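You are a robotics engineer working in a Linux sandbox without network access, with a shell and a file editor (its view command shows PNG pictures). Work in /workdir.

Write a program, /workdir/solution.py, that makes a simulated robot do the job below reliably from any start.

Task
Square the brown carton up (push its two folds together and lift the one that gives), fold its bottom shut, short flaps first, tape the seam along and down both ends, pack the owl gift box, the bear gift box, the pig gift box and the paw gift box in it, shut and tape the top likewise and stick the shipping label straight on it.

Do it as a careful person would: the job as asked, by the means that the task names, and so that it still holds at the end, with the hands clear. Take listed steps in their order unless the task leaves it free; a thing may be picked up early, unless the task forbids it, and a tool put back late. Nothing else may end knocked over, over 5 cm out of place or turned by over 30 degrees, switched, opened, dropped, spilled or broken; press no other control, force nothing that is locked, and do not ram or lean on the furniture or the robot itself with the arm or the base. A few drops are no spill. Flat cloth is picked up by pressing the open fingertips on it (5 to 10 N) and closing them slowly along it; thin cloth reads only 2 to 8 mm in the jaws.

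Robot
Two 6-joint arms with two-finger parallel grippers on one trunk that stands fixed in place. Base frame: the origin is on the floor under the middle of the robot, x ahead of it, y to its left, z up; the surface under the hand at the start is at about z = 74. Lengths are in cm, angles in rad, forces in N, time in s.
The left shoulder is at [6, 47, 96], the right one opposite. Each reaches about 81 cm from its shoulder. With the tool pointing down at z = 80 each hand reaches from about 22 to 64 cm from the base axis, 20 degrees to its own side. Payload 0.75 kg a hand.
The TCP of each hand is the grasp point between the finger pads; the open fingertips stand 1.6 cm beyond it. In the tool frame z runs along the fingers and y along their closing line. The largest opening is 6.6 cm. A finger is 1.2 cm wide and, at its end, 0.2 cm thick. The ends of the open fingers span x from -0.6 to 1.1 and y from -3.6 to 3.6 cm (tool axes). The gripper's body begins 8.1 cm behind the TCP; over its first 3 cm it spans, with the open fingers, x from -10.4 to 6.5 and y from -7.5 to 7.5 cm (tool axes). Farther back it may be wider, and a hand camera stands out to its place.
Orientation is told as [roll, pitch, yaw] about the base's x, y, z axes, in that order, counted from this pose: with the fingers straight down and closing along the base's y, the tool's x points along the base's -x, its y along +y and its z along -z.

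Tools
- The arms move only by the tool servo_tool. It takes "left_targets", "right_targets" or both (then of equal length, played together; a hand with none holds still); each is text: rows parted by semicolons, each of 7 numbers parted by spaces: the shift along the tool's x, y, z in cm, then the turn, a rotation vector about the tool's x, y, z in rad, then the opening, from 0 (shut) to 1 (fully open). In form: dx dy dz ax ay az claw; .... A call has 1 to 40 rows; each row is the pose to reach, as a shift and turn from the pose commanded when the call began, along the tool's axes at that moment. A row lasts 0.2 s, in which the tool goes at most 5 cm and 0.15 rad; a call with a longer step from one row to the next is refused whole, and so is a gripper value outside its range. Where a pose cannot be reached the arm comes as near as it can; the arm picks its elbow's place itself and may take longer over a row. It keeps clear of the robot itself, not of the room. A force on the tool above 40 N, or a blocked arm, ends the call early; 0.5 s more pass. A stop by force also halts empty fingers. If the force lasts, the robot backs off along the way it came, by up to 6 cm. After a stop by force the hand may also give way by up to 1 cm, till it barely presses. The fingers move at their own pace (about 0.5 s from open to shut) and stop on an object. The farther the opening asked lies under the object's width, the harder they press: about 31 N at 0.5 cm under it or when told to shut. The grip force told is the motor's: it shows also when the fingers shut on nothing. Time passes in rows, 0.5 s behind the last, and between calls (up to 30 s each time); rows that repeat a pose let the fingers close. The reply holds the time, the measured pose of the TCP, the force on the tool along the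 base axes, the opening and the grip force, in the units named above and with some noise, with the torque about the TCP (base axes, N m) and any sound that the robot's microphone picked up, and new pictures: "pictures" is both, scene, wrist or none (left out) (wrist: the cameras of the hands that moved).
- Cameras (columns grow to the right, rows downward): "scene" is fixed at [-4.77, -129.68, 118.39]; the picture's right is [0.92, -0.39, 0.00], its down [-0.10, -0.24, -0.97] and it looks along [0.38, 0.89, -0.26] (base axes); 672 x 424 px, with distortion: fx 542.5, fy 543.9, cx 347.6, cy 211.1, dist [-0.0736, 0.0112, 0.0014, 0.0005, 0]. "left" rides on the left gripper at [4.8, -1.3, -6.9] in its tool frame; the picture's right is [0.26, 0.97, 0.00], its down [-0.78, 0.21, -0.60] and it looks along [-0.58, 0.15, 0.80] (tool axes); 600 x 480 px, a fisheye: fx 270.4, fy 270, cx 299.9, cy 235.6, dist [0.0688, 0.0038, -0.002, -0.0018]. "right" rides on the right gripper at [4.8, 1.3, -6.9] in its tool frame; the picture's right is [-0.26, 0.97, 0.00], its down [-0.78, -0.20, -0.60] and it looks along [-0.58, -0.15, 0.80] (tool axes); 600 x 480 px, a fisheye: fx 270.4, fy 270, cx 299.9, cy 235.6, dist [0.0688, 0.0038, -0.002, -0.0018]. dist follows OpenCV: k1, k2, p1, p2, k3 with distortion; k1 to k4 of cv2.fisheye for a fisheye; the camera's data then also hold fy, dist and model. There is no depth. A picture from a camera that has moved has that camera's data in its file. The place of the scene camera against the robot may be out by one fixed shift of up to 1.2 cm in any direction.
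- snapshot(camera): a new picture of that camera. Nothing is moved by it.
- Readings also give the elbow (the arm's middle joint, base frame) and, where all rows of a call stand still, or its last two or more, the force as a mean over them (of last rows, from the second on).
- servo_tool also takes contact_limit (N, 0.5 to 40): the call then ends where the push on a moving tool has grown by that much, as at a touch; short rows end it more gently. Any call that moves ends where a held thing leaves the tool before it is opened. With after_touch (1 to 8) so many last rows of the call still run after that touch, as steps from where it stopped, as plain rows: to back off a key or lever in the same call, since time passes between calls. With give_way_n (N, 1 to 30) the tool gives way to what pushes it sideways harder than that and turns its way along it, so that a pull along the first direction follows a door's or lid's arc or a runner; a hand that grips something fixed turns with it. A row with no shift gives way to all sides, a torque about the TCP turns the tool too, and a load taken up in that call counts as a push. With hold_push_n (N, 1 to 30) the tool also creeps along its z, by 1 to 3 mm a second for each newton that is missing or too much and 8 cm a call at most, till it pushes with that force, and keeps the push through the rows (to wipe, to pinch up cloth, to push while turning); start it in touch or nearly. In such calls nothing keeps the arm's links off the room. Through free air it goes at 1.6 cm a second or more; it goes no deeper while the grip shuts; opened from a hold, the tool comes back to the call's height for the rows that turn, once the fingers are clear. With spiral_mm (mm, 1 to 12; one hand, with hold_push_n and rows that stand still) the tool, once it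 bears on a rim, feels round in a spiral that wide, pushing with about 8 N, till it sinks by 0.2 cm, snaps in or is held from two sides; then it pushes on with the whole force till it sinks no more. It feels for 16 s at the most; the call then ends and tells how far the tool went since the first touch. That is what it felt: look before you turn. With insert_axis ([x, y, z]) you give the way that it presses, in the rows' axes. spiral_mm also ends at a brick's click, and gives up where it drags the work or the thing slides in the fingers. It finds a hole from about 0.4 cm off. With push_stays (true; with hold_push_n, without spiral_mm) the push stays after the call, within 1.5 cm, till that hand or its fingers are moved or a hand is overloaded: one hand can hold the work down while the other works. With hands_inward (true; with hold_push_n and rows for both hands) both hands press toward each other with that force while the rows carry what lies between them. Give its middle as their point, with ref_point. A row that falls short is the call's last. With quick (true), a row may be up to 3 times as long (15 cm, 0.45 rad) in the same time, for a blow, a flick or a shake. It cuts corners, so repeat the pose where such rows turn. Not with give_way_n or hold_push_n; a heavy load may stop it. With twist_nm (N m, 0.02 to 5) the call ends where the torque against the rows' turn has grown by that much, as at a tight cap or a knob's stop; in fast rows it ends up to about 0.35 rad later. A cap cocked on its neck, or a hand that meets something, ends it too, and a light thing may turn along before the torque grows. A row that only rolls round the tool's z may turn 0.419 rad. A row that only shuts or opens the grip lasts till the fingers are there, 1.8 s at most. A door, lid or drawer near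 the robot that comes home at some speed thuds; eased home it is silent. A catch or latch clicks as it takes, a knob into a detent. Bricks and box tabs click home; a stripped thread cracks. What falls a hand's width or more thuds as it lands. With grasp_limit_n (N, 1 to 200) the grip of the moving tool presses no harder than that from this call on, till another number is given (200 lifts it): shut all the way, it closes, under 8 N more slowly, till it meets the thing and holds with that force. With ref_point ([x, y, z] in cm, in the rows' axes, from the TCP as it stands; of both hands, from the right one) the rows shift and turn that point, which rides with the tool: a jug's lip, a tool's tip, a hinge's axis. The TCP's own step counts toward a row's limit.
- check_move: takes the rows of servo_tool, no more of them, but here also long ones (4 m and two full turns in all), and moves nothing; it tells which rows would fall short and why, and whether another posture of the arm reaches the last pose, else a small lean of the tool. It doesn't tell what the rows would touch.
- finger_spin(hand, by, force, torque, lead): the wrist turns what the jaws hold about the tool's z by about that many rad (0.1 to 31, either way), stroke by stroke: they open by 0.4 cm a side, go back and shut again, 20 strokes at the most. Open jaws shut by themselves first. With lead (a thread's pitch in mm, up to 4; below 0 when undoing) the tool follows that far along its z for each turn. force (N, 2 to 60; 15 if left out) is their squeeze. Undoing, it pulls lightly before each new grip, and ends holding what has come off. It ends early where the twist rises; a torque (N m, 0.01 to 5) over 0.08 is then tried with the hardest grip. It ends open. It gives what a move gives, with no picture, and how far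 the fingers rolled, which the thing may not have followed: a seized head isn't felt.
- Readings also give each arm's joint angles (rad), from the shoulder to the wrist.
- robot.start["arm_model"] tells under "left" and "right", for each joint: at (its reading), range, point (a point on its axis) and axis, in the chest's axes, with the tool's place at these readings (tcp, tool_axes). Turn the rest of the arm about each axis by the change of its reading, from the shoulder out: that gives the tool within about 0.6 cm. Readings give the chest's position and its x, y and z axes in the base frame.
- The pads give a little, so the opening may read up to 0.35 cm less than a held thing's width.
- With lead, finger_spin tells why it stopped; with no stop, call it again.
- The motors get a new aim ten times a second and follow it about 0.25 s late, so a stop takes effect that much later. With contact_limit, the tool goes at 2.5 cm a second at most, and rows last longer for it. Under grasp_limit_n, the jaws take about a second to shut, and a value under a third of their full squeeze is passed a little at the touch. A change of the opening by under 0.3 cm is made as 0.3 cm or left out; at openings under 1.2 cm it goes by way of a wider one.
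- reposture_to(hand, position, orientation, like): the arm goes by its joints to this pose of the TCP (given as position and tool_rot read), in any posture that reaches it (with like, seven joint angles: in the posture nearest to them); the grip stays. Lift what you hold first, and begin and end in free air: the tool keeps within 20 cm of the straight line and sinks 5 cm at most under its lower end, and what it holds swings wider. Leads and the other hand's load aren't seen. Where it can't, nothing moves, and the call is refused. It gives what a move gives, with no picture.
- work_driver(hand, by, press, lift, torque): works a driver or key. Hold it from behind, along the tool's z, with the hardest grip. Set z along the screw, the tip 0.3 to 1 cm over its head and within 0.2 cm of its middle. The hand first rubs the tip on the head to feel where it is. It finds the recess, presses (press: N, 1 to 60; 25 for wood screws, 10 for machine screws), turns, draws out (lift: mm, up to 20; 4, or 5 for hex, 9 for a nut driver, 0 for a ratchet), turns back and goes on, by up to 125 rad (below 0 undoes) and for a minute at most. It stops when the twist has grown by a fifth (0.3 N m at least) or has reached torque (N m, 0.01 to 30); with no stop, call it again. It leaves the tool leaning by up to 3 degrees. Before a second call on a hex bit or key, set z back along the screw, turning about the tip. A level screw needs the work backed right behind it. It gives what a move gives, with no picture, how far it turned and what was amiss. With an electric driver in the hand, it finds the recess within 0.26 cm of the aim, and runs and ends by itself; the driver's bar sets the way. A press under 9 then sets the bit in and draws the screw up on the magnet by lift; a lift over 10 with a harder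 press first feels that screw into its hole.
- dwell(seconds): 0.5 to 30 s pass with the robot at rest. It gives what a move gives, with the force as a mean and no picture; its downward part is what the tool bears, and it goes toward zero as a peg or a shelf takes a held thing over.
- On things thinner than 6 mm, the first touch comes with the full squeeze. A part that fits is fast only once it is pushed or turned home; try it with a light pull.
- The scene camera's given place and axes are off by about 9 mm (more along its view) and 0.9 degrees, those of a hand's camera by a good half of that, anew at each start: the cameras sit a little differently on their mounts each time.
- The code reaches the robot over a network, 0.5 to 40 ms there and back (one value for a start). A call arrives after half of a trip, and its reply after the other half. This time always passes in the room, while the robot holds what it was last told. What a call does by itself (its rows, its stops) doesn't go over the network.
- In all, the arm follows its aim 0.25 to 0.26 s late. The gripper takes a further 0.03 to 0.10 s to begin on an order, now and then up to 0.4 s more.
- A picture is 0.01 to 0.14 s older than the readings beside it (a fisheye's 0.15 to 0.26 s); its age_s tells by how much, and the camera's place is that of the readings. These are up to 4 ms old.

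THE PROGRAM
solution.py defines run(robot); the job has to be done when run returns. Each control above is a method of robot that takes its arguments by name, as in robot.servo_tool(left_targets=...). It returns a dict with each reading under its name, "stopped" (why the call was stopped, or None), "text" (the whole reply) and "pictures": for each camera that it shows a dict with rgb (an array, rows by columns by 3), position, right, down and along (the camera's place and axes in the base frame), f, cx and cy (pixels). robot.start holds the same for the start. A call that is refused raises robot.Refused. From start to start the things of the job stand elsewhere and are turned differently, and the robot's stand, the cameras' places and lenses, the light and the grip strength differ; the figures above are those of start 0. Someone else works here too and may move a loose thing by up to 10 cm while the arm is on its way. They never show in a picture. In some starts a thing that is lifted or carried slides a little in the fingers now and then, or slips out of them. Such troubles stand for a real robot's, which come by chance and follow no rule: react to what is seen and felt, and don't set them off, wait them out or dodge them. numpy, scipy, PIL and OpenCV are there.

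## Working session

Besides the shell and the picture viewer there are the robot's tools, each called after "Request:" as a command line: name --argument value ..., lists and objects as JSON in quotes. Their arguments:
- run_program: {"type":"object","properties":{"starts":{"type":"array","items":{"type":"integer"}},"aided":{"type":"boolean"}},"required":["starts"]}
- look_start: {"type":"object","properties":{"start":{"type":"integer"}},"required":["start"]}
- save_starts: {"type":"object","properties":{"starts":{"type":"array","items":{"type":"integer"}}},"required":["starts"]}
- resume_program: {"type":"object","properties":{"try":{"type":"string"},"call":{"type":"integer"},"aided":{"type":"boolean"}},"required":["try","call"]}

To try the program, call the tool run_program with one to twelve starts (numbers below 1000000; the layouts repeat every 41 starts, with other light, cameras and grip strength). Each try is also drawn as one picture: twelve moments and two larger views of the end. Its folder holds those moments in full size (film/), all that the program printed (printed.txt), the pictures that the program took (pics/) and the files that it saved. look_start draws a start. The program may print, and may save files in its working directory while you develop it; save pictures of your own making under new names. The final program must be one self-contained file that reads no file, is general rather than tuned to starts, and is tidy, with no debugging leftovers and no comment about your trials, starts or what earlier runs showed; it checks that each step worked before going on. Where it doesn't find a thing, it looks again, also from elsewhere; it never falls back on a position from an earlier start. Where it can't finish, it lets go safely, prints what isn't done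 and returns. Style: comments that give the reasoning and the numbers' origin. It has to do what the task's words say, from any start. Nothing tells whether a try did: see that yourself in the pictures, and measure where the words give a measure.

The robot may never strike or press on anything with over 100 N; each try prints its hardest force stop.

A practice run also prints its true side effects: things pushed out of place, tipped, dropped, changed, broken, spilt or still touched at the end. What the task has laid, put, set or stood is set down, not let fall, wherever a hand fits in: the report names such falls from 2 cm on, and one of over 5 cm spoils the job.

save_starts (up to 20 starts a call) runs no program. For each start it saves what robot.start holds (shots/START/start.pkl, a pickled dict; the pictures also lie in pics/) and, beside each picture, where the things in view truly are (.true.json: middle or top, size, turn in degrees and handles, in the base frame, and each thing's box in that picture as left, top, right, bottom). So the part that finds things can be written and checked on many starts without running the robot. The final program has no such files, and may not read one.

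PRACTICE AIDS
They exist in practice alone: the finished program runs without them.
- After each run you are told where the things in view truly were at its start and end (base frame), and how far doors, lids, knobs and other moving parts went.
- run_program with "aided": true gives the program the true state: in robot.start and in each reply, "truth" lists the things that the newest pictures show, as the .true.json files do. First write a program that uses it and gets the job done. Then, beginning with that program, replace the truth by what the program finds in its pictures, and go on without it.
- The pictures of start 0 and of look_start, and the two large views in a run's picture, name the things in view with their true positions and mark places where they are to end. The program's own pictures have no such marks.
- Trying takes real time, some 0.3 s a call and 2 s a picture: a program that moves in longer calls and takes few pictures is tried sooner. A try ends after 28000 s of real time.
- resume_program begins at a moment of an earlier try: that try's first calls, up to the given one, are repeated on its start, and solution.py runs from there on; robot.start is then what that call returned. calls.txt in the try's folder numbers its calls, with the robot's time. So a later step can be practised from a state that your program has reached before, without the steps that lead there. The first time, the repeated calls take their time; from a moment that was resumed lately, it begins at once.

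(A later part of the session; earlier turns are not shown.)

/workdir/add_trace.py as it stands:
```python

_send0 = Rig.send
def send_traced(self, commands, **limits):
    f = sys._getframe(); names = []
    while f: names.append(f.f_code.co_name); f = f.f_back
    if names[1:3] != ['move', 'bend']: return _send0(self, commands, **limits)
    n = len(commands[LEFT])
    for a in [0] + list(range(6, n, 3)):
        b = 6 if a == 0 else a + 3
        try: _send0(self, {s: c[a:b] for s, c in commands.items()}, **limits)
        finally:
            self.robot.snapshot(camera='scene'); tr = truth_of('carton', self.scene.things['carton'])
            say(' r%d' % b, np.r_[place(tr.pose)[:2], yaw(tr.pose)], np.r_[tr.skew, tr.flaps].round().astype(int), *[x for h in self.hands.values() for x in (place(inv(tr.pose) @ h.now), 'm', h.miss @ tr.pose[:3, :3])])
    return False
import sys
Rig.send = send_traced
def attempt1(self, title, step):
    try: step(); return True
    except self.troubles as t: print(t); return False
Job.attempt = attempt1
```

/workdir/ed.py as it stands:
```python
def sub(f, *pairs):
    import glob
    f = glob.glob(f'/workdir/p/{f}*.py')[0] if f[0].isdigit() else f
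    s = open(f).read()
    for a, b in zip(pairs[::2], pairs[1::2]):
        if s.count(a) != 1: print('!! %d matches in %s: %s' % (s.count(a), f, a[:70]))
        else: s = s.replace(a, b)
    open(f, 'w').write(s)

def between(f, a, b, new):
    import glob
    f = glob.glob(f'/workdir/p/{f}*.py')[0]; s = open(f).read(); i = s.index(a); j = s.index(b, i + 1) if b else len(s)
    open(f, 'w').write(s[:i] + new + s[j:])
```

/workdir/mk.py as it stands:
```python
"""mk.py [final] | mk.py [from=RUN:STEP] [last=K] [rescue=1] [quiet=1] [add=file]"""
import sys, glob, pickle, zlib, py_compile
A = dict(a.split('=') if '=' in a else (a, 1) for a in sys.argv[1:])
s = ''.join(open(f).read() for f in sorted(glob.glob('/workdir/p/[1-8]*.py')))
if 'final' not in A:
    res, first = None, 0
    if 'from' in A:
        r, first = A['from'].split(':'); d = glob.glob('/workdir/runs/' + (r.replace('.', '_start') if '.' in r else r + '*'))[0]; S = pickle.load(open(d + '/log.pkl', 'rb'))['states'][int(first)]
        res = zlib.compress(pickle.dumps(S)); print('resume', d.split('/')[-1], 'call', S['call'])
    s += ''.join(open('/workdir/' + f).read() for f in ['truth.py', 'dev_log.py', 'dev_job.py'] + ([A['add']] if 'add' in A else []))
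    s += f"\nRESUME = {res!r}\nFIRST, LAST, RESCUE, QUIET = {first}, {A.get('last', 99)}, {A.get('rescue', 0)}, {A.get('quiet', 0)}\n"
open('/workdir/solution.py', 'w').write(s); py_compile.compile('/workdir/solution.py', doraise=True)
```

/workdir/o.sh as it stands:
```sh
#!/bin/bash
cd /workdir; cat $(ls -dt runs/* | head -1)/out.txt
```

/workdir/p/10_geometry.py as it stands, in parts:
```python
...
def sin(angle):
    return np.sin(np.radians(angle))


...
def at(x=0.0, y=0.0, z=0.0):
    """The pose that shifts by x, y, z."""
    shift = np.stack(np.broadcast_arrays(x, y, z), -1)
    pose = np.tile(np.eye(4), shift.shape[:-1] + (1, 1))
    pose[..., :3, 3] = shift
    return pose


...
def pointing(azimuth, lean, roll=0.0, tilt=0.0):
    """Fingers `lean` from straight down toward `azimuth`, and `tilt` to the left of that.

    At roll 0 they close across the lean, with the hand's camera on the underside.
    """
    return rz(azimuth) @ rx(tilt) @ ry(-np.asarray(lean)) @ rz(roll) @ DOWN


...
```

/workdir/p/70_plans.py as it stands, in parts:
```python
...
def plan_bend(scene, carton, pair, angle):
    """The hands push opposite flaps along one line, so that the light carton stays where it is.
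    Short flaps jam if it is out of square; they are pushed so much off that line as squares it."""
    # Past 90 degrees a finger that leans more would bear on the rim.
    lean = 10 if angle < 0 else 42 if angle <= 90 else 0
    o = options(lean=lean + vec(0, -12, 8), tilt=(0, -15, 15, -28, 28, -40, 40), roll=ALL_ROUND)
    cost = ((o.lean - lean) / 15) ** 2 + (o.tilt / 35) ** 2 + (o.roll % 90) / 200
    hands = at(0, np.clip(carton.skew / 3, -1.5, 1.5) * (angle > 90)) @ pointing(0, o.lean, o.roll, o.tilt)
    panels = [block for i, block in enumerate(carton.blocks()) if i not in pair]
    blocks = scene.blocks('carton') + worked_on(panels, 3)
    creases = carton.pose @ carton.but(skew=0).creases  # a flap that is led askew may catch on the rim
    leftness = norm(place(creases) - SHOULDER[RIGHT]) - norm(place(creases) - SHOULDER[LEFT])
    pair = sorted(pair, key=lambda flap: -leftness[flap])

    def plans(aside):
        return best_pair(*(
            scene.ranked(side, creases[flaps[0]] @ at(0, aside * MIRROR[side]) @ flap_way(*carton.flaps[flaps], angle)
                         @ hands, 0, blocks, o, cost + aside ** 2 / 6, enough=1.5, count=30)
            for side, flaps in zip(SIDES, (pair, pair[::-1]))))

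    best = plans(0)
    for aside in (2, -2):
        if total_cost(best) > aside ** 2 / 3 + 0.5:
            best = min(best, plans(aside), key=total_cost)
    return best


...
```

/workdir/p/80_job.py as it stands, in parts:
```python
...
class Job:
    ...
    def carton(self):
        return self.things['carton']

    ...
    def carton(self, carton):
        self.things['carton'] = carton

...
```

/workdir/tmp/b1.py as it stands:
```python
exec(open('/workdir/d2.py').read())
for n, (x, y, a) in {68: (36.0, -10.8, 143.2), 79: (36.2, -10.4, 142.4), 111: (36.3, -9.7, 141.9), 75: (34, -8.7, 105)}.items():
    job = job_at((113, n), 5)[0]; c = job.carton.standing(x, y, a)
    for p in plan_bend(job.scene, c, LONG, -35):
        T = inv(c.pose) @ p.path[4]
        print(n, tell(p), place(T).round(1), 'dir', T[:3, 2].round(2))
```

```bash
cd /workdir && export OMP_NUM_THREADS=1 OPENBLAS_NUM_THREADS=1 && sed -i 's/job = job_at((113, n), 5)/job = job_at((113, n), 5)[0]/' tmp/b1.py && python3 tmp/b1.py
```

```text
68 bend/l 1.5 q6@18 lean=10 tilt=28 roll=-90 [ 0.  -8.6  6.3] dir [-0.46  0.17 -0.87]
68 bend/r 3.0 other lean=10 tilt=15 roll=-90 [0.  8.6 6.3] dir [ 0.25 -0.17 -0.95]
79 bend/l 1.5 reach@0 lean=10 tilt=28 roll=90 [ 0.  -8.7  6.3] dir [-0.46  0.17 -0.87]
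79 bend/r 3.0 other lean=10 tilt=15 roll=-90 [0.  8.7 6.3] dir [ 0.25 -0.17 -0.95]
111 bend/l 2.0 reach@0 lean=10 tilt=28 roll=90 [ 0.  -8.7  6.3] dir [-0.46  0.17 -0.87]
111 bend/r 3.0 other lean=10 tilt=15 roll=-90 [0.  8.7 6.3] dir [ 0.25 -0.17 -0.95]
75 bend/l 1.9 dummy-0x16x8@1 lean=10 tilt=40 roll=-90 [ 0.  -8.6  6.3] dir [-0.63  0.17 -0.75]
75 bend/r 3.2 other lean=10 tilt=0 roll=-180 [0.  8.6 6.3] dir [ 0.   -0.17 -0.98]
```

```bash
cd /workdir && cat > tmp/e.py <<'EOF'
from ed import *
sub('70', '''    """The hands push opposite flaps along one line, so that the light carton stays where it is.
    Short flaps jam if it is out of square; they are pushed so much off that line as squares it."""
''', '''    """The hands push opposite flaps along one line, so that the light carton stays where it is.
    Pushes that are 2 cm out of line are enough to shear it flat."""
''',
'''    hands = at(0, np.clip(carton.skew / 3, -1.5, 1.5) * (angle > 90)) @ pointing(0, o.lean, o.roll, o.tilt)
''', '''    # A flap that is bent outward bears with its edge on the finger, 2.7 cm behind the tip.
    hands = at(0, 2.7 * sin(o.tilt) * (angle < 0)) @ pointing(0, o.lean, o.roll, o.tilt)
''')
EOF
PYTHONPATH=. python3 tmp/e.py; python3 mk.py from=113.68:5 last=5 add=add_trace.py
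```

```text
resume 113_start68 call 242
```

Request:
resume_program --try "113_start68" --call 242 --aided true

```text
start 68: the program ran to its end; ended at 621 s after 68 calls; force stops 0; side effects: none; picture: runs/115_start68/film.png
truly, at the start (base frame, cm): brown carton middle [41.6, -9.3, 74.2], turned -90.0 degrees; owl gift box middle [44.1, 17.6, 76.1], turned -79.0 degrees; brown carton inside top [37.1, -9.2, 82.3], turned -90.0 degrees; bear gift box middle [33.9, 24.2, 75.6], turned -177.0 degrees; pig gift box middle [44.3, 7.2, 75.7], turned 15.0 degrees; paw gift box middle [35.2, 15.5, 75.4], turned 32.0 degrees; shipping label middle [55.5, 12.1, 81.5], turned -96.0 degrees; label feeder middle [58.1, 11.8, 77.7], turned -96.0 degrees; brown carton left wall middle [41.6, -6.2, 74.8], turned to 2.0 degrees (shut 90.0, open 0.0); brown carton left bottom flap middle [32.9, -6.2, 74.8], turned to 0.0 degrees (shut 90.0, open 0.0); brown carton front bottom flap middle [32.5, -9.2, 74.2], turned to 0.0 degrees (shut 90.0, open 0.0); brown carton left top flap middle [50.4, -6.3, 74.8], turned to 0.0 degrees (shut 90.0, open 0.0); brown carton front top flap middle [50.7, -9.3, 74.2], turned to 0.0 degrees (shut 90.0, open 0.0); brown carton back bottom flap middle [32.3, -25.2, 75.1], turned to 0.0 degrees (shut 90.0, open 0.0); brown carton right bottom flap middle [32.7, -28.2, 74.5], turned to -0.0 degrees (shut 90.0, open 0.0); brown carton back wall middle [41.5, -25.2, 75.1], turned to 178.0 degrees (shut 90.0, open 0.0)
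truly, at the end (base frame, cm): brown carton middle [41.0, -4.6, 87.1], turned 144.0 degrees; owl gift box middle [52.4, 28.5, 76.1], turned -80.0 degrees; brown carton inside top [36.1, -11.2, 91.6], turned 144.0 degrees; shipping label middle [55.5, 12.1, 81.5], turned -97.0 degrees; brown carton back bottom flap middle [30.6, -18.7, 96.1], turned to -15.4 degrees (shut 90.0, open 0.0); brown carton back wall middle [31.2, -17.8, 87.1], turned to 90.6 degrees (shut 90.0, open 0.0); brown carton left bottom flap middle [41.9, -15.3, 91.7], turned to 91.4 degrees (shut 90.0, open 0.0); brown carton left wall middle [45.1, -17.7, 87.1], turned to 89.4 degrees (shut 90.0, open 0.0); brown carton right bottom flap middle [30.3, -7.0, 91.7], turned to 91.0 degrees (shut 90.0, open 0.0); brown carton back top flap middle [30.9, -18.2, 78.0], turned to -9.0 degrees (shut 90.0, open 0.0); brown carton left top flap middle [44.4, -17.1, 78.5], turned to 14.2 degrees (shut 90.0, open 0.0); brown carton front bottom flap middle [42.1, -3.0, 95.7], turned to -30.0 degrees (shut 90.0, open 0.0); brown carton right wall middle [27.0, -4.6, 87.1], turned to 89.4 degrees (shut 90.0, open 0.0); red tape gun middle [47.8, -53.4, 76.9], turned 0.0 degrees
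truly, parts that move: brown carton left wall turns from 90 (shut) to 0 (open) degrees: 2 at the start, 2 to 89.8 on the way, 89.4 at the end; brown carton left bottom flap turns from 90 (shut) to 0 (open) degrees: 0 at the start, 0 to 150 on the way, 91.4 at the end; brown carton front bottom flap turns from 90 (shut) to 0 (open) degrees: 0 at the start, -54.6 to 1.2 on the way, -30 at the end; brown carton left top flap turns from 90 (shut) to 0 (open) degrees: 0 at the start, 0 to 14.2 on the way, 14.2 at the end; brown carton front top flap turns from 90 (shut) to 0 (open) degrees: 0 at the start, -1.1 to 1.7 on the way, 0.7 at the end; brown carton back bottom flap turns from 90 (shut) to 0 (open) degrees: 0 at the start, -30.6 to 0 on the way, -15.4 at the end; brown carton right bottom flap turns from 90 (shut) to 0 (open) degrees: -0 at the start, -0 to 149.8 on the way, 91 at the end; brown carton back wall turns from 90 (shut) to 0 (open) degrees: 178 at the start, 90.2 to 178 on the way, 90.6 at the end
Done.
```

```bash
cd /workdir && ./o.sh | cut -c1-200 | sed 's/ m \[[^]]*\]//g'
```

```text
  470 == 5 fold the short bottom flaps
  479 #0 BAD carton ls 0.89 err [-0.7 -0.3 -0.1 -1.1] [1 3 0 3 0] true [ 36.7 -10.4  92.1 143.7] [ 0  0  0  1 -1]
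  499 #1 see carton lrs 0.76 err [-0.6 -0.3 -0.1 -0.7] [ 1  2 -1  0 -2] true [ 36.7 -10.4  92.1 143.7] [ 0  0  0  1 -1]
  509  r6 [ 37.1  -9.8 143.7] [ 0  0  0  0 -1] [-1.  -3.9  5.8] [0.1 6.7 5.7]
  510  r9 [ 36.9  -9.8 144.5] [-1  0  0 -9 -8] [-0.9 -5.1  5.7] [0.2 8.5 6.1]
  511  r12 [ 36.8 -10.  143.9] [ -1   0   0 -20 -14] [-0.9 -6.9  5.8] [0.2 9.5 6. ]
  512  r15 [ 36.4 -10.8 143.5] [ -1   0   0 -32 -15] [-1.  -9.2  5.6] [0.2 9.7 6. ]
  514  r18 [ 36.2 -11.  143.5] [ -1   0   0 -40 -19] [ -1.  -10.3   5.3] [ 0.2 10.2  5.9]
  515  r21 [ 36.2 -11.  143.4] [ -1   0   0 -44 -24] [ -1.  -11.    4.9] [ 0.1 11.   5.6]
  516  r24 [ 36.2 -11.  143.4] [ -1   0   0 -48 -30] [ -1.  -11.7   4.9] [ 0.1 11.6  5.3]
  516  r27 [ 36.1 -11.  143.5] [ -1   0   0 -48 -30] [ -0.9 -11.8   4.9] [ 0.2 11.7  5.3]
  527    held [ 36.1 -11.   92.1 143.5] [ -1   0   0 -55 -31]
  538 #2 BAD carton ls 0.92 err [-0.6 -0.5  0.  -0.6] [ 1  1  1  3 -1] true [ 36.  -11.2  92.1 143.7] [ -1   0   0 -30 -16]
  559 #3 see carton lrs 0.87 err [-0.4 -0.4 -0.1 -0.2] [ 0  0  3  0 -1] true [ 36.  -11.2  92.1 143.7] [ -1   0   0 -30 -16]
  559    bend/l 0.3 finger-0x16x18@18 lean=8 tilt=-15 roll=-180
  559    bend/r 0.2 finger-0x16x18@18 lean=0 tilt=0 roll=135
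  569  r6 [ 36.  -11.2 143.7] [ -1   0   0 -30 -16] [13.6  2.4  6.2] [-13.7   2.5   5.2]
  570  r9 [ 36.2 -11.3 143.3] [ -1   7   8 -30 -16] [11.8  2.9  5.9] [-11.3   2.3   5.4]
  572  r12 [ 36.2 -11.5 144.3] [ -2  38  32 -30 -15] [8.3 2.3 5.4] [-8.3  2.3  4.6]
  573  r15 [ 36.1 -11.4 143.5] [ -2  66  62 -30 -15] [6.1 2.5 2.9] [-6.   2.3  2.6]
  574  r18 [ 36.1 -11.4 143.5] [ -2  93  87 -30 -15] [ 5.8  2.3 -0.1] [-5.3  2.4  0.2]
  575  r21 [ 36.1 -11.2 143.5] [ -1 123 115 -30 -15] [ 6.5  2.3 -2.8] [-5.7  2.4 -2.3]
  576  r24 [ 36.1 -11.2 143.5] [ -1 150 145 -30 -15] [ 8.4  2.6 -4.4] [-7.4  2.4 -4.2]
  577  r27 [ 36.  -11.  143.5] [  0 150 150 -30 -15] [ 8.3  2.5 -4.3] [-7.7  2.4 -4.5]
  602    held [ 36.  -11.   92.1 143.3] [  0 150 150 -30 -15]
  614 #4 BAD carton ls 0.96 err [-0.6 -0.4  0.1 -0.5] [ 0 -6  3  0  2] true [ 36.  -11.1  92.1 144.1] [ -1  91  91 -30 -15]
  621 real 192 s, 38 calls, 30 pictures
```

```bash
cd /workdir && python3 mk.py final && cp solution.py final_116.py && cp -r p p_bak16 && rm -rf runs/106*/pics runs/109*/pics runs/110*/pics; wc solution.py
```

```text
  2677  17098 135570 solution.py
```

Request:
run_program --starts '[109,120,152,116,117,142,113,139]'

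```text
start 109: the program ran to its end; ended at 1550 s after 675 calls; force stops 0; side effects: none; picture: runs/116_start109/film.png
truly, at the start (base frame, cm): brown carton middle [41.6, -9.3, 74.2], turned -90.0 degrees; owl gift box middle [44.1, 17.6, 76.1], turned -79.0 degrees; brown carton inside top [37.1, -9.2, 82.3], turned -90.0 degrees; bear gift box middle [33.9, 24.2, 75.6], turned -177.0 degrees; pig gift box middle [44.3, 7.2, 75.7], turned 15.0 degrees; paw gift box middle [35.2, 15.5, 75.4], turned 32.0 degrees; shipping label middle [55.5, 12.1, 81.5], turned -96.0 degrees; label feeder middle [58.1, 11.8, 77.7], turned -96.0 degrees; brown carton left bottom flap middle [32.9, -6.2, 74.8], turned to 0.0 degrees (shut 90.0, open 0.0); brown carton front bottom flap middle [32.5, -9.2, 74.2], turned to 0.0 degrees (shut 90.0, open 0.0); brown carton left wall middle [41.6, -6.2, 74.8], turned to 2.0 degrees (shut 90.0, open 0.0); brown carton back bottom flap middle [32.3, -25.2, 75.1], turned to 0.0 degrees (shut 90.0, open 0.0); little owl middle [36.5, 56.0, 75.9], turned -90.0 degrees; brown carton right bottom flap middle [32.7, -28.2, 74.5], turned to -0.0 degrees (shut 90.0, open 0.0); brown carton back wall middle [41.5, -25.2, 75.1], turned to 178.0 degrees (shut 90.0, open 0.0); picket fence middle [52.0, 56.0, 75.9], turned -90.0 degrees
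truly, at the end (base frame, cm): brown carton middle [31.5, -17.5, 79.2], turned 142.0 degrees; shipping label middle [38.6, -7.8, 84.5], turned -128.0 degrees; brown carton front top flap middle [34.0, -14.3, 84.3], turned to 90.4 degrees (shut 90.0, open 0.0); brown carton left top flap middle [41.9, -15.3, 83.6], turned to 95.1 degrees (shut 90.0, open 0.0); little owl middle [36.5, 56.0, 75.9], turned -90.0 degrees; brown carton left wall middle [45.2, -17.7, 79.2], turned to 88.2 degrees (shut 90.0, open 0.0); brown carton back top flap middle [38.6, -7.5, 84.3], turned to 90.5 degrees (shut 90.0, open 0.0); brown carton right top flap middle [30.7, -6.4, 83.4], turned to 97.8 degrees (shut 90.0, open 0.0); picket fence middle [44.5, 57.5, 75.9], turned -90.0 degrees; red tape gun middle [49.1, -53.8, 76.9], turned 2.0 degrees; picket fence middle [52.0, 56.0, 75.9], turned -90.0 degrees; brown carton right wall middle [27.5, -4.0, 79.2], turned to 88.2 degrees (shut 90.0, open 0.0)
truly, parts that move: brown carton left bottom flap turns from 90 (shut) to 0 (open) degrees: 0 at the start, 0 to 151.9 on the way, 89.7 at the end; brown carton front bottom flap turns from 90 (shut) to 0 (open) degrees: 0 at the start, -47.3 to 90.4 on the way, 90 at the end; brown carton left wall turns from 90 (shut) to 0 (open) degrees: 2 at the start, 2 to 135 on the way, 88.2 at the end; brown carton back bottom flap turns from 90 (shut) to 0 (open) degrees: 0 at the start, -35.1 to 90.5 on the way, 90 at the end; brown carton right bottom flap turns from 90 (shut) to 0 (open) degrees: -0 at the start, -0 to 152.4 on the way, 89.8 at the end; brown carton back wall turns from 90 (shut) to 0 (open) degrees: 178 at the start, 45 to 178 on the way, 91.8 at the end; brown carton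 right wall turns from 90 (shut) to 0 (open) degrees: 2 at the start, 2 to 135 on the way, 88.2 at the end; brown carton right top flap turns from 90 (shut) to 0 (open) degrees: -0 at the start, -42.1 to 160.2 on the way, 97.8 at the end
Done.

start 120: the program ran to its end; ended at 1382 s after 674 calls; force stops 0; side effects: ct fence tipped; ct fence was pushed out of place; picture: runs/116_start120/film.png
truly, at the start (base frame, cm): brown carton middle [43.9, -25.3, 74.2], turned -66.0 degrees; owl gift box middle [35.9, 6.4, 76.1], turned 92.0 degrees; brown carton inside top [39.8, -27.1, 82.3], turned -66.0 degrees; bear gift box middle [37.4, 18.9, 75.6], turned -31.0 degrees; pig gift box middle [45.7, -6.9, 75.7], turned 44.0 degrees; paw gift box middle [43.7, 5.3, 75.4], turned 110.0 degrees; shipping label middle [60.1, 3.2, 81.5], turned -108.0 degrees; brown carton left bottom flap middle [34.7, -26.2, 74.8], turned to 0.0 degrees (shut 90.0, open 0.0); brown carton front bottom flap middle [35.6, -29.1, 74.2], turned to 0.0 degrees (shut 90.0, open 0.0); brown carton back bottom flap middle [42.2, -43.6, 75.1], turned to 0.0 degrees (shut 90.0, open 0.0); brown carton left wall middle [42.6, -22.6, 74.8], turned to 2.0 degrees (shut 90.0, open 0.0); brown carton back wall middle [50.5, -39.9, 75.1], turned to 178.0 degrees (shut 90.0, open 0.0); brown carton left top flap middle [50.6, -18.9, 74.8], turned to 0.0 degrees (shut 90.0, open 0.0); brown carton front top flap middle [52.2, -21.5, 74.2], turned to 0.0 degrees (shut 90.0, open 0.0); brown carton back top flap middle [58.8, -36.1, 75.1], turned to 0.0 degrees (shut 90.0, open 0.0); red tape gun middle [50.9, -60.5, 76.9], turned 25.0 degrees
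truly, at the end (base frame, cm): brown carton middle [27.1, 7.7, 79.2], turned 93.0 degrees; owl gift box middle [38.7, 8.4, 76.5], turned -176.0 degrees; bear gift box middle [54.3, 38.1, 76.3], turned -40.0 degrees; pig gift box middle [30.3, 7.8, 76.1], turned -86.0 degrees; paw gift box middle [30.6, 7.9, 79.2], turned 4.0 degrees; shipping label middle [60.1, 3.2, 81.5], turned -108.0 degrees; brown carton right top flap middle [34.5, 20.9, 87.7], turned to -22.0 degrees (shut 90.0, open 0.0); little owl middle [36.5, 41.0, 75.9], turned -90.0 degrees; brown carton right wall middle [34.7, 19.4, 79.2], turned to 89.9 degrees (shut 90.0, open 0.0); picket fence middle [44.5, 42.5, 75.9], turned -90.0 degrees; brown carton front top flap middle [24.3, 7.6, 87.2], turned to -44.3 degrees (shut 90.0, open 0.0); picket fence middle [48.2, 41.3, 74.6], turned -92.0 degrees; brown carton left top flap middle [36.1, -4.5, 87.6], turned to -23.5 degrees (shut 90.0, open 0.0); brown carton back top flap middle [46.4, 8.9, 87.2], turned to -45.2 degrees (shut 90.0, open 0.0); brown carton right bottom flap middle [34.9, 15.3, 74.7], turned to 91.7 degrees (shut 90.0, open 0.0); cottage roof middle [56.0, 55.5, 78.3], turned -90.0 degrees
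truly, parts that move: brown carton left bottom flap turns from 90 (shut) to 0 (open) degrees: 0 at the start, 0 to 152.1 on the way, 91.7 at the end; brown carton front bottom flap turns from 90 (shut) to 0 (open) degrees: 0 at the start, -48.5 to 90.8 on the way, 90.4 at the end; brown carton back bottom flap turns from 90 (shut) to 0 (open) degrees: 0 at the start, -34.3 to 90.8 on the way, 90.4 at the end; brown carton left wall turns from 90 (shut) to 0 (open) degrees: 2 at the start, 2 to 135 on the way, 89.9 at the end; brown carton back wall turns from 90 (shut) to 0 (open) degrees: 178 at the start, 45 to 178 on the way, 90.1 at the end; brown carton left top flap turns from 90 (shut) to 0 (open) degrees: 0 at the start, -43.5 to 32.7 on the way, -23.5 at the end; brown carton front top flap turns from 90 (shut) to 0 (open) degrees: 0 at the start, -76.6 to 3.2 on the way, -44.3 at the end; brown carton back top flap turns from 90 (shut) to 0 (open) degrees: 0 at the start, -78.1 to 3.1 on the way, -45.2 at the end
Could not square the carton up: stopped in row 14 (right hand): the arm was blocked; the commanded pose is now the measured one
Could not square the carton up: stopped in row 14 (right hand): the arm was blocked; the commanded pose is now the measured one
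Could not square the carton up: stopped in row 13 (right hand): the arm was blocked; the commanded pose is now the measured one
Could not pack the bear gift box: the bear box is not under the hand
Could not pack the bear gift box: the bear box is not under the hand
Could not pack the bear gift box: the bear box is not under the hand
Could not pack the bear gift box: the bear box is not under the hand
Could not pack the bear gift box: the bear is not where it seemed to be
Could not pack the bear gift box: the bear box is not under the hand
Not done: pack the bear gift box; fold the short top flaps; fold the long top flaps; tape the top; take the label; lay the label on; press the label down; put the gun back

start 152: the program ran to its end; ended at 1896 s after 758 calls; force stops 0; side effects: none; picture: runs/116_start152/film.png
truly, at the start (base frame, cm): owl gift box middle [45.0, 12.1, 76.1], turned 97.0 degrees; brown carton inside top [46.3, -18.4, 82.3], turned -91.0 degrees; bear gift box middle [33.8, 18.9, 75.6], turned 46.0 degrees; pig gift box middle [44.3, -0.7, 75.7], turned -83.0 degrees; paw gift box middle [35.7, -1.1, 75.4], turned -113.0 degrees; shipping label middle [55.1, 4.2, 81.5], turned -76.0 degrees; brown carton left bottom flap middle [42.1, -15.3, 74.8], turned to 0.0 degrees (shut 90.0, open 0.0); brown carton front bottom flap middle [41.6, -18.3, 74.2], turned to 0.0 degrees (shut 90.0, open 0.0); brown carton left wall middle [50.8, -15.4, 74.8], turned to 2.0 degrees (shut 90.0, open 0.0); brown carton back bottom flap middle [41.4, -34.3, 75.1], turned to 0.0 degrees (shut 90.0, open 0.0); label feeder middle [57.6, 4.8, 77.7], turned -76.0 degrees; brown carton right bottom flap middle [41.8, -37.3, 74.5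], turned to -0.0 degrees (shut 90.0, open 0.0); brown carton back wall middle [50.5, -34.4, 75.1], turned to 178.0 degrees (shut 90.0, open 0.0); brown carton left top flap middle [59.5, -15.6, 74.8], turned to 0.0 degrees (shut 90.0, open 0.0); brown carton right wall middle [50.5, -37.5, 74.5], turned to 2.0 degrees (shut 90.0, open 0.0); brown carton front top flap middle [59.9, -18.6, 74.2], turned to 0.0 degrees (shut 90.0, open 0.0)
truly, at the end (base frame, cm): brown carton middle [27.5, -23.8, 79.3], turned 147.0 degrees; bear gift box middle [32.3, -14.3, 80.2], turned 58.0 degrees; paw gift box middle [28.9, -20.6, 79.2], turned 149.0 degrees; shipping label middle [55.1, 4.2, 81.5], turned -76.0 degrees; brown carton front top flap middle [28.6, -22.0, 87.8], turned to 30.5 degrees (shut 90.0, open 0.0); brown carton left top flap middle [37.6, -20.7, 83.7], turned to 93.7 degrees (shut 90.0, open 0.0); little owl middle [36.5, 46.0, 75.9], turned -90.0 degrees; brown carton left wall middle [41.1, -22.8, 79.3], turned to 87.6 degrees (shut 90.0, open 0.0); brown carton right top flap middle [25.7, -12.7, 83.4], turned to 97.6 degrees (shut 90.0, open 0.0); picket fence middle [44.5, 47.5, 75.9], turned -90.0 degrees; brown carton left bottom flap middle [37.5, -20.7, 74.6], turned to 89.7 degrees (shut 90.0, open 0.0); brown carton back top flap middle [37.7, -6.8, 86.5], turned to -56.9 degrees (shut 90.0, open 0.0); picket fence middle [52.0, 46.0, 75.9], turned -90.0 degrees; brown carton right wall middle [22.3, -10.6, 79.3], turned to 87.6 degrees (shut 90.0, open 0.0); brown carton back wall middle [35.8, -9.7, 79.2], turned to 92.4 degrees (shut 90.0, open 0.0); cottage roof middle [56.0, 60.5, 78.3], turned -90.0 degrees
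truly, parts that move: brown carton left bottom flap turns from 90 (shut) to 0 (open) degrees: 0 at the start, 0 to 149.4 on the way, 89.7 at the end; brown carton front bottom flap turns from 90 (shut) to 0 (open) degrees: 0 at the start, -57.7 to 90.3 on the way, 89.9 at the end; brown carton left wall turns from 90 (shut) to 0 (open) degrees: 2 at the start, 2 to 135 on the way, 87.6 at the end; brown carton back bottom flap turns from 90 (shut) to 0 (open) degrees: 0 at the start, -29.6 to 90.3 on the way, 89.9 at the end; brown carton right bottom flap turns from 90 (shut) to 0 (open) degrees: -0 at the start, -0 to 148.6 on the way, 89.7 at the end; brown carton back wall turns from 90 (shut) to 0 (open) degrees: 178 at the start, 45 to 178 on the way, 92.4 at the end; brown carton left top flap turns from 90 (shut) to 0 (open) degrees: 0 at the start, -44.4 to 154.5 on the way, 93.7 at the end; brown carton right wall turns from 90 (shut) to 0 (open) degrees: 2 at the start, 2 to 135 on the way, 87.6 at the end
Could not fold the long top flaps: the long flaps spring open
Could not fold the long top flaps: the long flaps spring open
Could not fold the long top flaps: the long flaps spring open
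Could not fold the long top flaps: right hand out of reach, approached as far as the arm can
Could not fold the long top flaps: a flap is jammed
Could not fold the long top flaps: a flap is jammed
Not done: fold the long top flaps; tape the top; take the label; lay the label on; press the label down; put the gun back

start 116: the program ran to its end; ended at 1724 s after 741 calls; force stops 0; side effects: none; picture: runs/116_start116/film.png
truly, at the start (base frame, cm): brown carton middle [41.6, -28.7, 74.2], turned -105.0 degrees; owl gift box middle [40.0, 6.5, 76.1], turned -14.0 degrees; brown carton inside top [37.2, -27.6, 82.3], turned -105.0 degrees; bear gift box middle [27.9, 12.7, 75.6], turned -168.0 degrees; pig gift box middle [34.7, -6.2, 75.7], turned -81.0 degrees; paw gift box middle [25.6, -9.5, 75.4], turned -159.0 degrees; shipping label middle [53.8, -4.6, 81.5], turned -117.0 degrees; label feeder middle [56.1, -5.8, 77.7], turned -117.0 degrees; brown carton back wall middle [37.5, -44.2, 75.1], turned to 178.0 degrees (shut 90.0, open 0.0); brown carton back bottom flap middle [28.6, -41.8, 75.1], turned to 0.0 degrees (shut 90.0, open 0.0); brown carton back top flap middle [46.3, -46.5, 75.1], turned to 0.0 degrees (shut 90.0, open 0.0); brown carton left bottom flap middle [33.9, -23.6, 74.8], turned to 0.0 degrees (shut 90.0, open 0.0); brown carton right bottom flap middle [28.2, -44.8, 74.5], turned to -0.0 degrees (shut 90.0, open 0.0); brown carton left wall middle [42.3, -25.8, 74.8], turned to 2.0 degrees (shut 90.0, open 0.0); brown carton front bottom flap middle [32.7, -26.4, 74.2], turned to 0.0 degrees (shut 90.0, open 0.0); brown carton front top flap middle [50.4, -31.1, 74.2], turned to 0.0 degrees (shut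 90.0, open 0.0)
truly, at the end (base frame, cm): brown carton middle [29.7, -21.0, 79.2], turned 135.0 degrees; shipping label middle [37.9, -11.7, 84.5], turned -135.0 degrees; brown carton front top flap middle [32.6, -18.1, 84.3], turned to 90.4 degrees (shut 90.0, open 0.0); brown carton left top flap middle [40.3, -20.1, 83.4], turned to 97.8 degrees (shut 90.0, open 0.0); little owl middle [26.5, 36.0, 75.9], turned -90.0 degrees; picket fence middle [34.5, 37.5, 75.9], turned -90.0 degrees; picket fence middle [42.0, 36.0, 75.9], turned -90.0 degrees; brown carton left wall middle [43.2, -22.8, 79.2], turned to 87.9 degrees (shut 90.0, open 0.0); brown carton back top flap middle [38.0, -11.8, 84.3], turned to 90.5 degrees (shut 90.0, open 0.0); brown carton right top flap middle [30.3, -9.8, 83.5], turned to 96.5 degrees (shut 90.0, open 0.0); brown carton back wall middle [40.8, -8.9, 79.2], turned to 92.1 degrees (shut 90.0, open 0.0); brown carton right wall middle [27.3, -7.1, 79.2], turned to 87.9 degrees (shut 90.0, open 0.0)
truly, parts that move: brown carton back wall turns from 90 (shut) to 0 (open) degrees: 178 at the start, 45 to 178 on the way, 92.1 at the end; brown carton back bottom flap turns from 90 (shut) to 0 (open) degrees: 0 at the start, -36.2 to 90.5 on the way, 90 at the end; brown carton back top flap turns from 90 (shut) to 0 (open) degrees: 0 at the start, -80.8 to 90.5 on the way, 90.5 at the end; brown carton left bottom flap turns from 90 (shut) to 0 (open) degrees: 0 at the start, 0 to 152 on the way, 89.7 at the end; brown carton right bottom flap turns from 90 (shut) to 0 (open) degrees: -0 at the start, -0 to 153.3 on the way, 89.8 at the end; brown carton left wall turns from 90 (shut) to 0 (open) degrees: 2 at the start,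 2 to 135 on the way, 87.9 at the end; brown carton front bottom flap turns from 90 (shut) to 0 (open) degrees: 0 at the start, -41.7 to 90.4 on the way, 90 at the end; brown carton front top flap turns from 90 (shut) to 0 (open) degrees: 0 at the start, -78.3 to 90.6 on the way, 90.4 at the end
Done.

start 117: the program ran to its end; ended at 999 s after 413 calls; force stops 0; side effects: none; picture: runs/116_start117/film.png
truly, at the start (base frame, cm): brown carton middle [40.6, -16.8, 74.2], turned -107.0 degrees; owl gift box middle [45.9, 8.0, 76.1], turned -102.0 degrees; brown carton inside top [36.3, -15.5, 82.3], turned -107.0 degrees; bear gift box middle [34.1, 23.6, 75.6], turned -51.0 degrees; pig gift box middle [51.1, 23.2, 75.7], turned -128.0 degrees; paw gift box middle [33.7, 9.6, 75.4], turned -150.0 degrees; shipping label middle [58.4, 5.1, 81.5], turned -71.0 degrees; brown carton left bottom flap middle [33.1, -11.3, 74.8], turned to 0.0 degrees (shut 90.0, open 0.0); brown carton front bottom flap middle [31.8, -14.1, 74.2], turned to 0.0 degrees (shut 90.0, open 0.0); brown carton left wall middle [41.5, -13.9, 74.8], turned to 2.0 degrees (shut 90.0, open 0.0); brown carton back bottom flap middle [27.1, -29.4, 75.1], turned to 0.0 degrees (shut 90.0, open 0.0); brown carton back wall middle [35.9, -32.1, 75.1], turned to 178.0 degrees (shut 90.0, open 0.0); brown carton right bottom flap middle [26.6, -32.4, 74.5], turned to -0.0 degrees (shut 90.0, open 0.0); brown carton left top flap middle [49.8, -16.5, 74.8], turned to 0.0 degrees (shut 90.0, open 0.0); brown carton front top flap middle [49.3, -19.5, 74.2], turned to 0.0 degrees (shut 90.0, open 0.0); brown carton back top flap middle [44.6, -34.8, 75.1], turned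 to 0.0 degrees (shut 90.0, open 0.0)
truly, at the end (base frame, cm): brown carton middle [38.1, -3.4, 87.2], turned 169.0 degrees; owl gift box middle [33.8, 28.1, 76.1], turned -119.0 degrees; brown carton inside top [36.5, -11.6, 91.3], turned 169.0 degrees; bear gift box middle [57.6, 33.8, 75.6], turned -60.0 degrees; pig gift box middle [51.1, 23.2, 75.7], turned -128.0 degrees; paw gift box middle [43.3, 34.0, 75.4], turned -140.0 degrees; shipping label middle [58.4, 5.1, 81.5], turned -71.0 degrees; brown carton back bottom flap middle [35.1, -15.5, 91.6], turned to 90.3 degrees (shut 90.0, open 0.0); brown carton back wall middle [34.4, -19.3, 86.4], turned to 92.2 degrees (shut 90.0, open 0.0); brown carton right bottom flap middle [29.2, -10.3, 91.3], turned to 91.7 degrees (shut 90.0, open 0.0); brown carton left bottom flap middle [43.2, -12.8, 91.4], turned to 91.3 degrees (shut 90.0, open 0.0); brown carton back top flap middle [34.1, -20.8, 77.7], turned to -28.8 degrees (shut 90.0, open 0.0); brown carton front bottom flap middle [37.3, -7.6, 92.0], turned to 90.1 degrees (shut 90.0, open 0.0); brown carton right wall middle [25.3, -9.2, 86.8], turned to 87.8 degrees (shut 90.0, open 0.0); brown carton left wall middle [47.3, -13.5, 86.8], turned to 87.8 degrees (shut 90.0, open 0.0); red tape gun middle [49.3, -47.9, 76.9], turned -11.0 degrees
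truly, parts that move: brown carton left bottom flap turns from 90 (shut) to 0 (open) degrees: 0 at the start, 0 to 151.8 on the way, 91.3 at the end; brown carton front bottom flap turns from 90 (shut) to 0 (open) degrees: 0 at the start, -46.5 to 90.4 on the way, 90.1 at the end; brown carton left wall turns from 90 (shut) to 0 (open) degrees: 2 at the start, 2 to 135 on the way, 87.8 at the end; brown carton back bottom flap turns from 90 (shut) to 0 (open) degrees: 0 at the start, -35.9 to 90.4 on the way, 90.3 at the end; brown carton back wall turns from 90 (shut) to 0 (open) degrees: 178 at the start, 45 to 178 on the way, 92.2 at the end; brown carton right bottom flap turns from 90 (shut) to 0 (open) degrees: -0 at the start, -0 to 152.3 on the way, 91.7 at the end; brown carton left top flap turns from 90 (shut) to 0 (open) degrees: 0 at the start, 0 to 36.7 on the way, 16.1 at the end; brown carton front top flap turns from 90 (shut) to 0 (open) degrees: 0 at the start, -1.3 to 1.5 on the way, 0.2 at the end
Could not fold the long bottom flaps: stopped in row 40 (left hand): the arm was blocked (hand on something outside); the commanded pose is now the measured one
Could not turn it over: the flap is not in the fingers
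Could not turn it over: the flap is not in the fingers
Could not turn it over: the flap is not in the fingers
Could not turn it over: the flap is not in the fingers
Could not turn it over: there is no room for the hands at the carton
Could not turn it over: there is no room for the hands at the carton
Not done: turn it over; open its top; pack the owl gift box; pack the pig gift box; pack the paw gift box; pack the bear gift box; fold the short top flaps; fold the long top flaps; tape the top; take the label; lay the label on; press the label down; put the gun back

start 142: the program ran to its end; ended at 1518 s after 678 calls; force stops 0; side effects: none; picture: runs/116_start142/film.png
truly, at the start (base frame, cm): owl gift box middle [40.8, 17.5, 76.1], turned -82.0 degrees; brown carton inside top [42.0, -13.0, 82.3], turned -90.0 degrees; bear gift box middle [39.4, 27.8, 75.6], turned -79.0 degrees; pig gift box middle [49.0, 7.4, 75.7], turned 56.0 degrees; paw gift box middle [36.1, 7.4, 75.4], turned 85.0 degrees; shipping label middle [58.5, 11.5, 81.5], turned -90.0 degrees; brown carton front bottom flap middle [37.4, -13.0, 74.2], turned to 0.0 degrees (shut 90.0, open 0.0); brown carton left bottom flap middle [37.8, -10.0, 74.8], turned to 0.0 degrees (shut 90.0, open 0.0); brown carton left wall middle [46.5, -10.0, 74.8], turned to 2.0 degrees (shut 90.0, open 0.0); brown carton back bottom flap middle [37.4, -29.0, 75.1], turned to 0.0 degrees (shut 90.0, open 0.0); brown carton back wall middle [46.5, -29.0, 75.1], turned to 178.0 degrees (shut 90.0, open 0.0); brown carton right bottom flap middle [37.8, -32.0, 74.5], turned to -0.0 degrees (shut 90.0, open 0.0); brown carton right wall middle [46.5, -32.0, 74.5], turned to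 2.0 degrees (shut 90.0, open 0.0); brown carton left top flap middle [55.2, -10.0, 74.8], turned to 0.0 degrees (shut 90.0, open 0.0); brown carton front top flap middle [55.6, -13.0, 74.2], turned to 0.0 degrees (shut 90.0, open 0.0); brown carton back top flap middle [55.6, -29.0, 75.1], turned to 0.0 degrees (shut 90.0, open 0.0)
truly, at the end (base frame, cm): brown carton middle [30.7, -17.7, 79.2], turned 141.0 degrees; shipping label middle [38.0, -8.2, 84.5], turned -129.0 degrees; brown carton front top flap middle [33.2, -14.6, 84.3], turned to 90.3 degrees (shut 90.0, open 0.0); brown carton left top flap middle [41.0, -15.8, 83.5], turned to 95.7 degrees (shut 90.0, open 0.0); little owl middle [36.5, 51.0, 75.9], turned -90.0 degrees; brown carton left wall middle [44.3, -18.3, 79.2], turned to 87.7 degrees (shut 90.0, open 0.0); picket fence middle [44.5, 52.5, 75.9], turned -90.0 degrees; brown carton back top flap middle [37.9, -7.8, 84.3], turned to 90.5 degrees (shut 90.0, open 0.0); brown carton right top flap middle [30.1, -6.5, 83.3], turned to 98.4 degrees (shut 90.0, open 0.0); picket fence middle [52.0, 51.0, 75.9], turned -90.0 degrees; red tape gun middle [51.1, -56.9, 76.9], turned 12.0 degrees; brown carton right wall middle [26.9, -4.1, 79.2], turned to 87.7 degrees (shut 90.0, open 0.0)
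truly, parts that move: brown carton front bottom flap turns from 90 (shut) to 0 (open) degrees: 0 at the start, -49.2 to 90.4 on the way, 90 at the end; brown carton left bottom flap turns from 90 (shut) to 0 (open) degrees: 0 at the start, 0 to 151.6 on the way, 89.8 at the end; brown carton left wall turns from 90 (shut) to 0 (open) degrees: 2 at the start, 2 to 135 on the way, 87.7 at the end; brown carton back bottom flap turns from 90 (shut) to 0 (open) degrees: 0 at the start, -31.9 to 90.3 on the way, 90 at the end; brown carton back wall turns from 90 (shut) to 0 (open) degrees: 178 at the start, 45 to 178 on the way, 92.3 at the end; brown carton right bottom flap turns from 90 (shut) to 0 (open) degrees: -0 at the start, -0 to 147.7 on the way, 89.8 at the end; brown carton right wall turns from 90 (shut) to 0 (open) degrees: 2 at the start, 2 to 135 on the way, 87.7 at the end; brown carton left top flap turns from 90 (shut) to 0 (open) degrees: 0 at the start, -46.1 to 156.9 on the way, 95.7 at the end
Done.

start 113: the program ran to its end; ended at 1575 s after 694 calls; force stops 0; side effects: none; picture: runs/116_start113/film.png
truly, at the start (base frame, cm): brown carton middle [40.0, -11.7, 74.2], turned -98.0 degrees; owl gift box middle [37.0, 20.1, 76.1], turned -81.0 degrees; brown carton inside top [35.6, -11.1, 82.3], turned -98.0 degrees; bear gift box middle [36.5, 37.2, 75.6], turned -100.0 degrees; pig gift box middle [36.0, 6.2, 75.7], turned -76.0 degrees; paw gift box middle [29.2, 14.6, 75.4], turned -1.0 degrees; shipping label middle [49.6, 15.4, 81.5], turned -82.0 degrees; brown carton left bottom flap middle [31.8, -7.5, 74.8], turned to 0.0 degrees (shut 90.0, open 0.0); brown carton left wall middle [40.4, -8.7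, 74.8], turned to 2.0 degrees (shut 90.0, open 0.0); brown carton front bottom flap middle [30.9, -10.4, 74.2], turned to 0.0 degrees (shut 90.0, open 0.0); label feeder middle [52.2, 15.8, 77.7], turned -82.0 degrees; brown carton left top flap middle [49.1, -9.9, 74.8], turned to 0.0 degrees (shut 90.0, open 0.0); brown carton front top flap middle [49.0, -13.0, 74.2], turned to 0.0 degrees (shut 90.0, open 0.0); brown carton back bottom flap middle [28.7, -26.2, 75.1], turned to 0.0 degrees (shut 90.0, open 0.0); brown carton back wall middle [37.7, -27.5, 75.1], turned to 178.0 degrees (shut 90.0, open 0.0); brown carton right bottom flap middle [28.7, -29.3, 74.5], turned to -0.0 degrees (shut 90.0, open 0.0)
truly, at the end (base frame, cm): brown carton middle [30.0, -17.5, 79.2], turned 142.0 degrees; shipping label middle [37.1, -8.0, 84.5], turned -128.0 degrees; brown carton front top flap middle [32.5, -14.3, 84.3], turned to 90.4 degrees (shut 90.0, open 0.0); brown carton left top flap middle [40.3, -15.4, 83.5], turned to 96.1 degrees (shut 90.0, open 0.0); little owl middle [31.5, 56.0, 75.9], turned -90.0 degrees; brown carton left wall middle [43.6, -17.7, 79.2], turned to 87.7 degrees (shut 90.0, open 0.0); picket fence middle [39.5, 57.5, 75.9], turned -90.0 degrees; red tape gun middle [46.3, -53.6, 76.9], turned 15.0 degrees; brown carton back top flap middle [37.0, -7.4, 84.3], turned to 90.4 degrees (shut 90.0, open 0.0); brown carton right top flap middle [29.2, -6.4, 83.4], turned to 96.7 degrees (shut 90.0, open 0.0); picket fence middle [47.0, 56.0, 75.9], turned -90.0 degrees; label feeder middle [52.2, 15.8, 77.7], turned -82.0 degrees; brown carton right wall middle [25.9, -4.0, 79.2], turned to 87.7 degrees (shut 90.0, open 0.0)
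truly, parts that move: brown carton left bottom flap turns from 90 (shut) to 0 (open) degrees: 0 at the start, 0 to 151.6 on the way, 89.7 at the end; brown carton left wall turns from 90 (shut) to 0 (open) degrees: 2 at the start, 2 to 135 on the way, 87.7 at the end; brown carton front bottom flap turns from 90 (shut) to 0 (open) degrees: 0 at the start, -46.4 to 90.4 on the way, 90 at the end; brown carton left top flap turns from 90 (shut) to 0 (open) degrees: 0 at the start, -43.2 to 157.5 on the way, 96.1 at the end; brown carton front top flap turns from 90 (shut) to 0 (open) degrees: 0 at the start, -75.5 to 90.5 on the way, 90.4 at the end; brown carton back bottom flap turns from 90 (shut) to 0 (open) degrees: 0 at the start, -32.1 to 90.4 on the way, 90 at the end; brown carton back wall turns from 90 (shut) to 0 (open) degrees: 178 at the start, 45 to 178 on the way, 92.3 at the end; brown carton right bottom flap turns from 90 (shut) to 0 (open) degrees: -0 at the start, -0 to 146.7 on the way, 89.7 at the end
Could not put the gun back: stopped in row 4 (right hand): the held thing left the tool; the commanded pose is now the measured one
Could not fold the long top flaps: a flap is jammed
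Done.

start 139: the program ran to its end; ended at 952 s after 378 calls; force stops 2, the hardest at 43 N; side effects: none; picture: runs/116_start139/film.png
truly, at the start (base frame, cm): brown carton middle [40.6, -7.4, 74.2], turned -103.0 degrees; owl gift box middle [35.8, 28.1, 76.1], turned -113.0 degrees; brown carton inside top [36.3, -6.4, 82.3], turned -103.0 degrees; bear gift box middle [26.8, 28.5, 75.6], turned -78.0 degrees; pig gift box middle [41.0, 12.7, 75.7], turned -110.0 degrees; paw gift box middle [31.7, 13.2, 75.4], turned -90.0 degrees; shipping label middle [48.9, 24.8, 81.5], turned -59.0 degrees; brown carton front bottom flap middle [31.7, -5.4, 74.2], turned to 0.0 degrees (shut 90.0, open 0.0); brown carton left bottom flap middle [32.8, -2.5, 74.8], turned to 0.0 degrees (shut 90.0, open 0.0); brown carton back bottom flap middle [28.1, -20.9, 75.1], turned to 0.0 degrees (shut 90.0, open 0.0); brown carton left wall middle [41.3, -4.5, 74.8], turned to 2.0 degrees (shut 90.0, open 0.0); brown carton back wall middle [37.0, -23.0, 75.1], turned to 178.0 degrees (shut 90.0, open 0.0); label feeder middle [51.1, 26.2, 77.7], turned -59.0 degrees; brown carton left top flap middle [49.8, -6.5, 74.8], turned to 0.0 degrees (shut 90.0, open 0.0); brown carton front top flap middle [49.5, -9.5, 74.2], turned to 0.0 degrees (shut 90.0, open 0.0); brown carton back top flap middle [45.9, -25.1, 75.1], turned to 0.0 degrees (shut 90.0, open 0.0)
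truly, at the end (base frame, cm): brown carton middle [40.0, -4.7, 74.2], turned 143.0 degrees; owl gift box middle [36.5, 32.4, 76.1], turned 101.0 degrees; brown carton inside top [42.7, -1.1, 82.3], turned 143.0 degrees; bear gift box middle [60.5, 14.0, 75.6], turned 161.0 degrees; pig gift box middle [42.9, 42.1, 75.7], turned -100.0 degrees; paw gift box middle [62.6, 39.9, 75.4], turned -70.0 degrees; shipping label middle [48.9, 24.8, 81.5], turned -59.0 degrees; brown carton back top flap middle [34.2, -11.7, 90.5], turned to 0.5 degrees (shut 90.0, open 0.0); brown carton left top flap middle [43.5, -18.3, 82.4], turned to -0.8 degrees (shut 90.0, open 0.0); label feeder middle [51.1, 26.2, 77.7], turned -59.0 degrees; brown carton back wall middle [39.7, -4.4, 90.5], turned to 91.4 degrees (shut 90.0, open 0.0); red tape gun middle [50.6, -44.0, 76.9], turned 6.0 degrees; brown carton left wall middle [48.7, -11.3, 82.4], turned to 88.6 degrees (shut 90.0, open 0.0); brown carton back bottom flap middle [45.0, 2.5, 92.4], turned to -27.6 degrees (shut 90.0, open 0.0); brown carton right top flap middle [25.7, -4.7, 82.3], turned to 1.0 degrees (shut 90.0, open 0.0); brown carton front top flap middle [34.5, -11.9, 74.3], turned to 1.2 degrees (shut 90.0, open 0.0)
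truly, parts that move: brown carton front bottom flap turns from 90 (shut) to 0 (open) degrees: 0 at the start, -55.2 to 24.6 on the way, 24 at the end; brown carton left bottom flap turns from 90 (shut) to 0 (open) degrees: 0 at the start, 0 to 140.5 on the way, 86.5 at the end; brown carton back bottom flap turns from 90 (shut) to 0 (open) degrees: 0 at the start, -57.7 to 0 on the way, -27.6 at the end; brown carton left wall turns from 90 (shut) to 0 (open) degrees: 2 at the start, 2 to 135 on the way, 88.6 at the end; brown carton back wall turns from 90 (shut) to 0 (open) degrees: 178 at the start, 45 to 178 on the way, 91.4 at the end; brown carton left top flap turns from 90 (shut) to 0 (open) degrees: 0 at the start, -2.9 to 0 on the way, -0.8 at the end; brown carton front top flap turns from 90 (shut) to 0 (open) degrees: 0 at the start, -7.2 to 5.7 on the way, 1.2 at the end; brown carton back top flap turns from 90 (shut) to 0 (open) degrees: 0 at the start, -0.5 to 2.2 on the way, 0.5 at the end
Could not fold the short bottom flaps: a flap is jammed
Could not fold the short bottom flaps: a flap is jammed
Could not fold the long bottom flaps: stopped in row 30 (right hand): the force on the tool passed its limit at 40 N (the readings are from after the stop); the commanded pose is now the measured one
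Could not fold the long bottom flaps: no flap stands up to lead the carton by
Could not fold the long bottom flaps: no flap stands up to lead the carton by
Could not fold the long bottom flaps: no flap stands up to lead the carton by
Could not fold the long bottom flaps: no flap stands up to lead the carton by
Could not fold the long bottom flaps: no flap stands up to lead the carton by
Not done: fold the long bottom flaps; tape the bottom; turn it over; open its top; pack the owl gift box; pack the pig gift box; pack the paw gift box; pack the bear gift box; fold the short top flaps; fold the long top flaps; tape the top; take the label; lay the label on; press the label down; put the gun back
```

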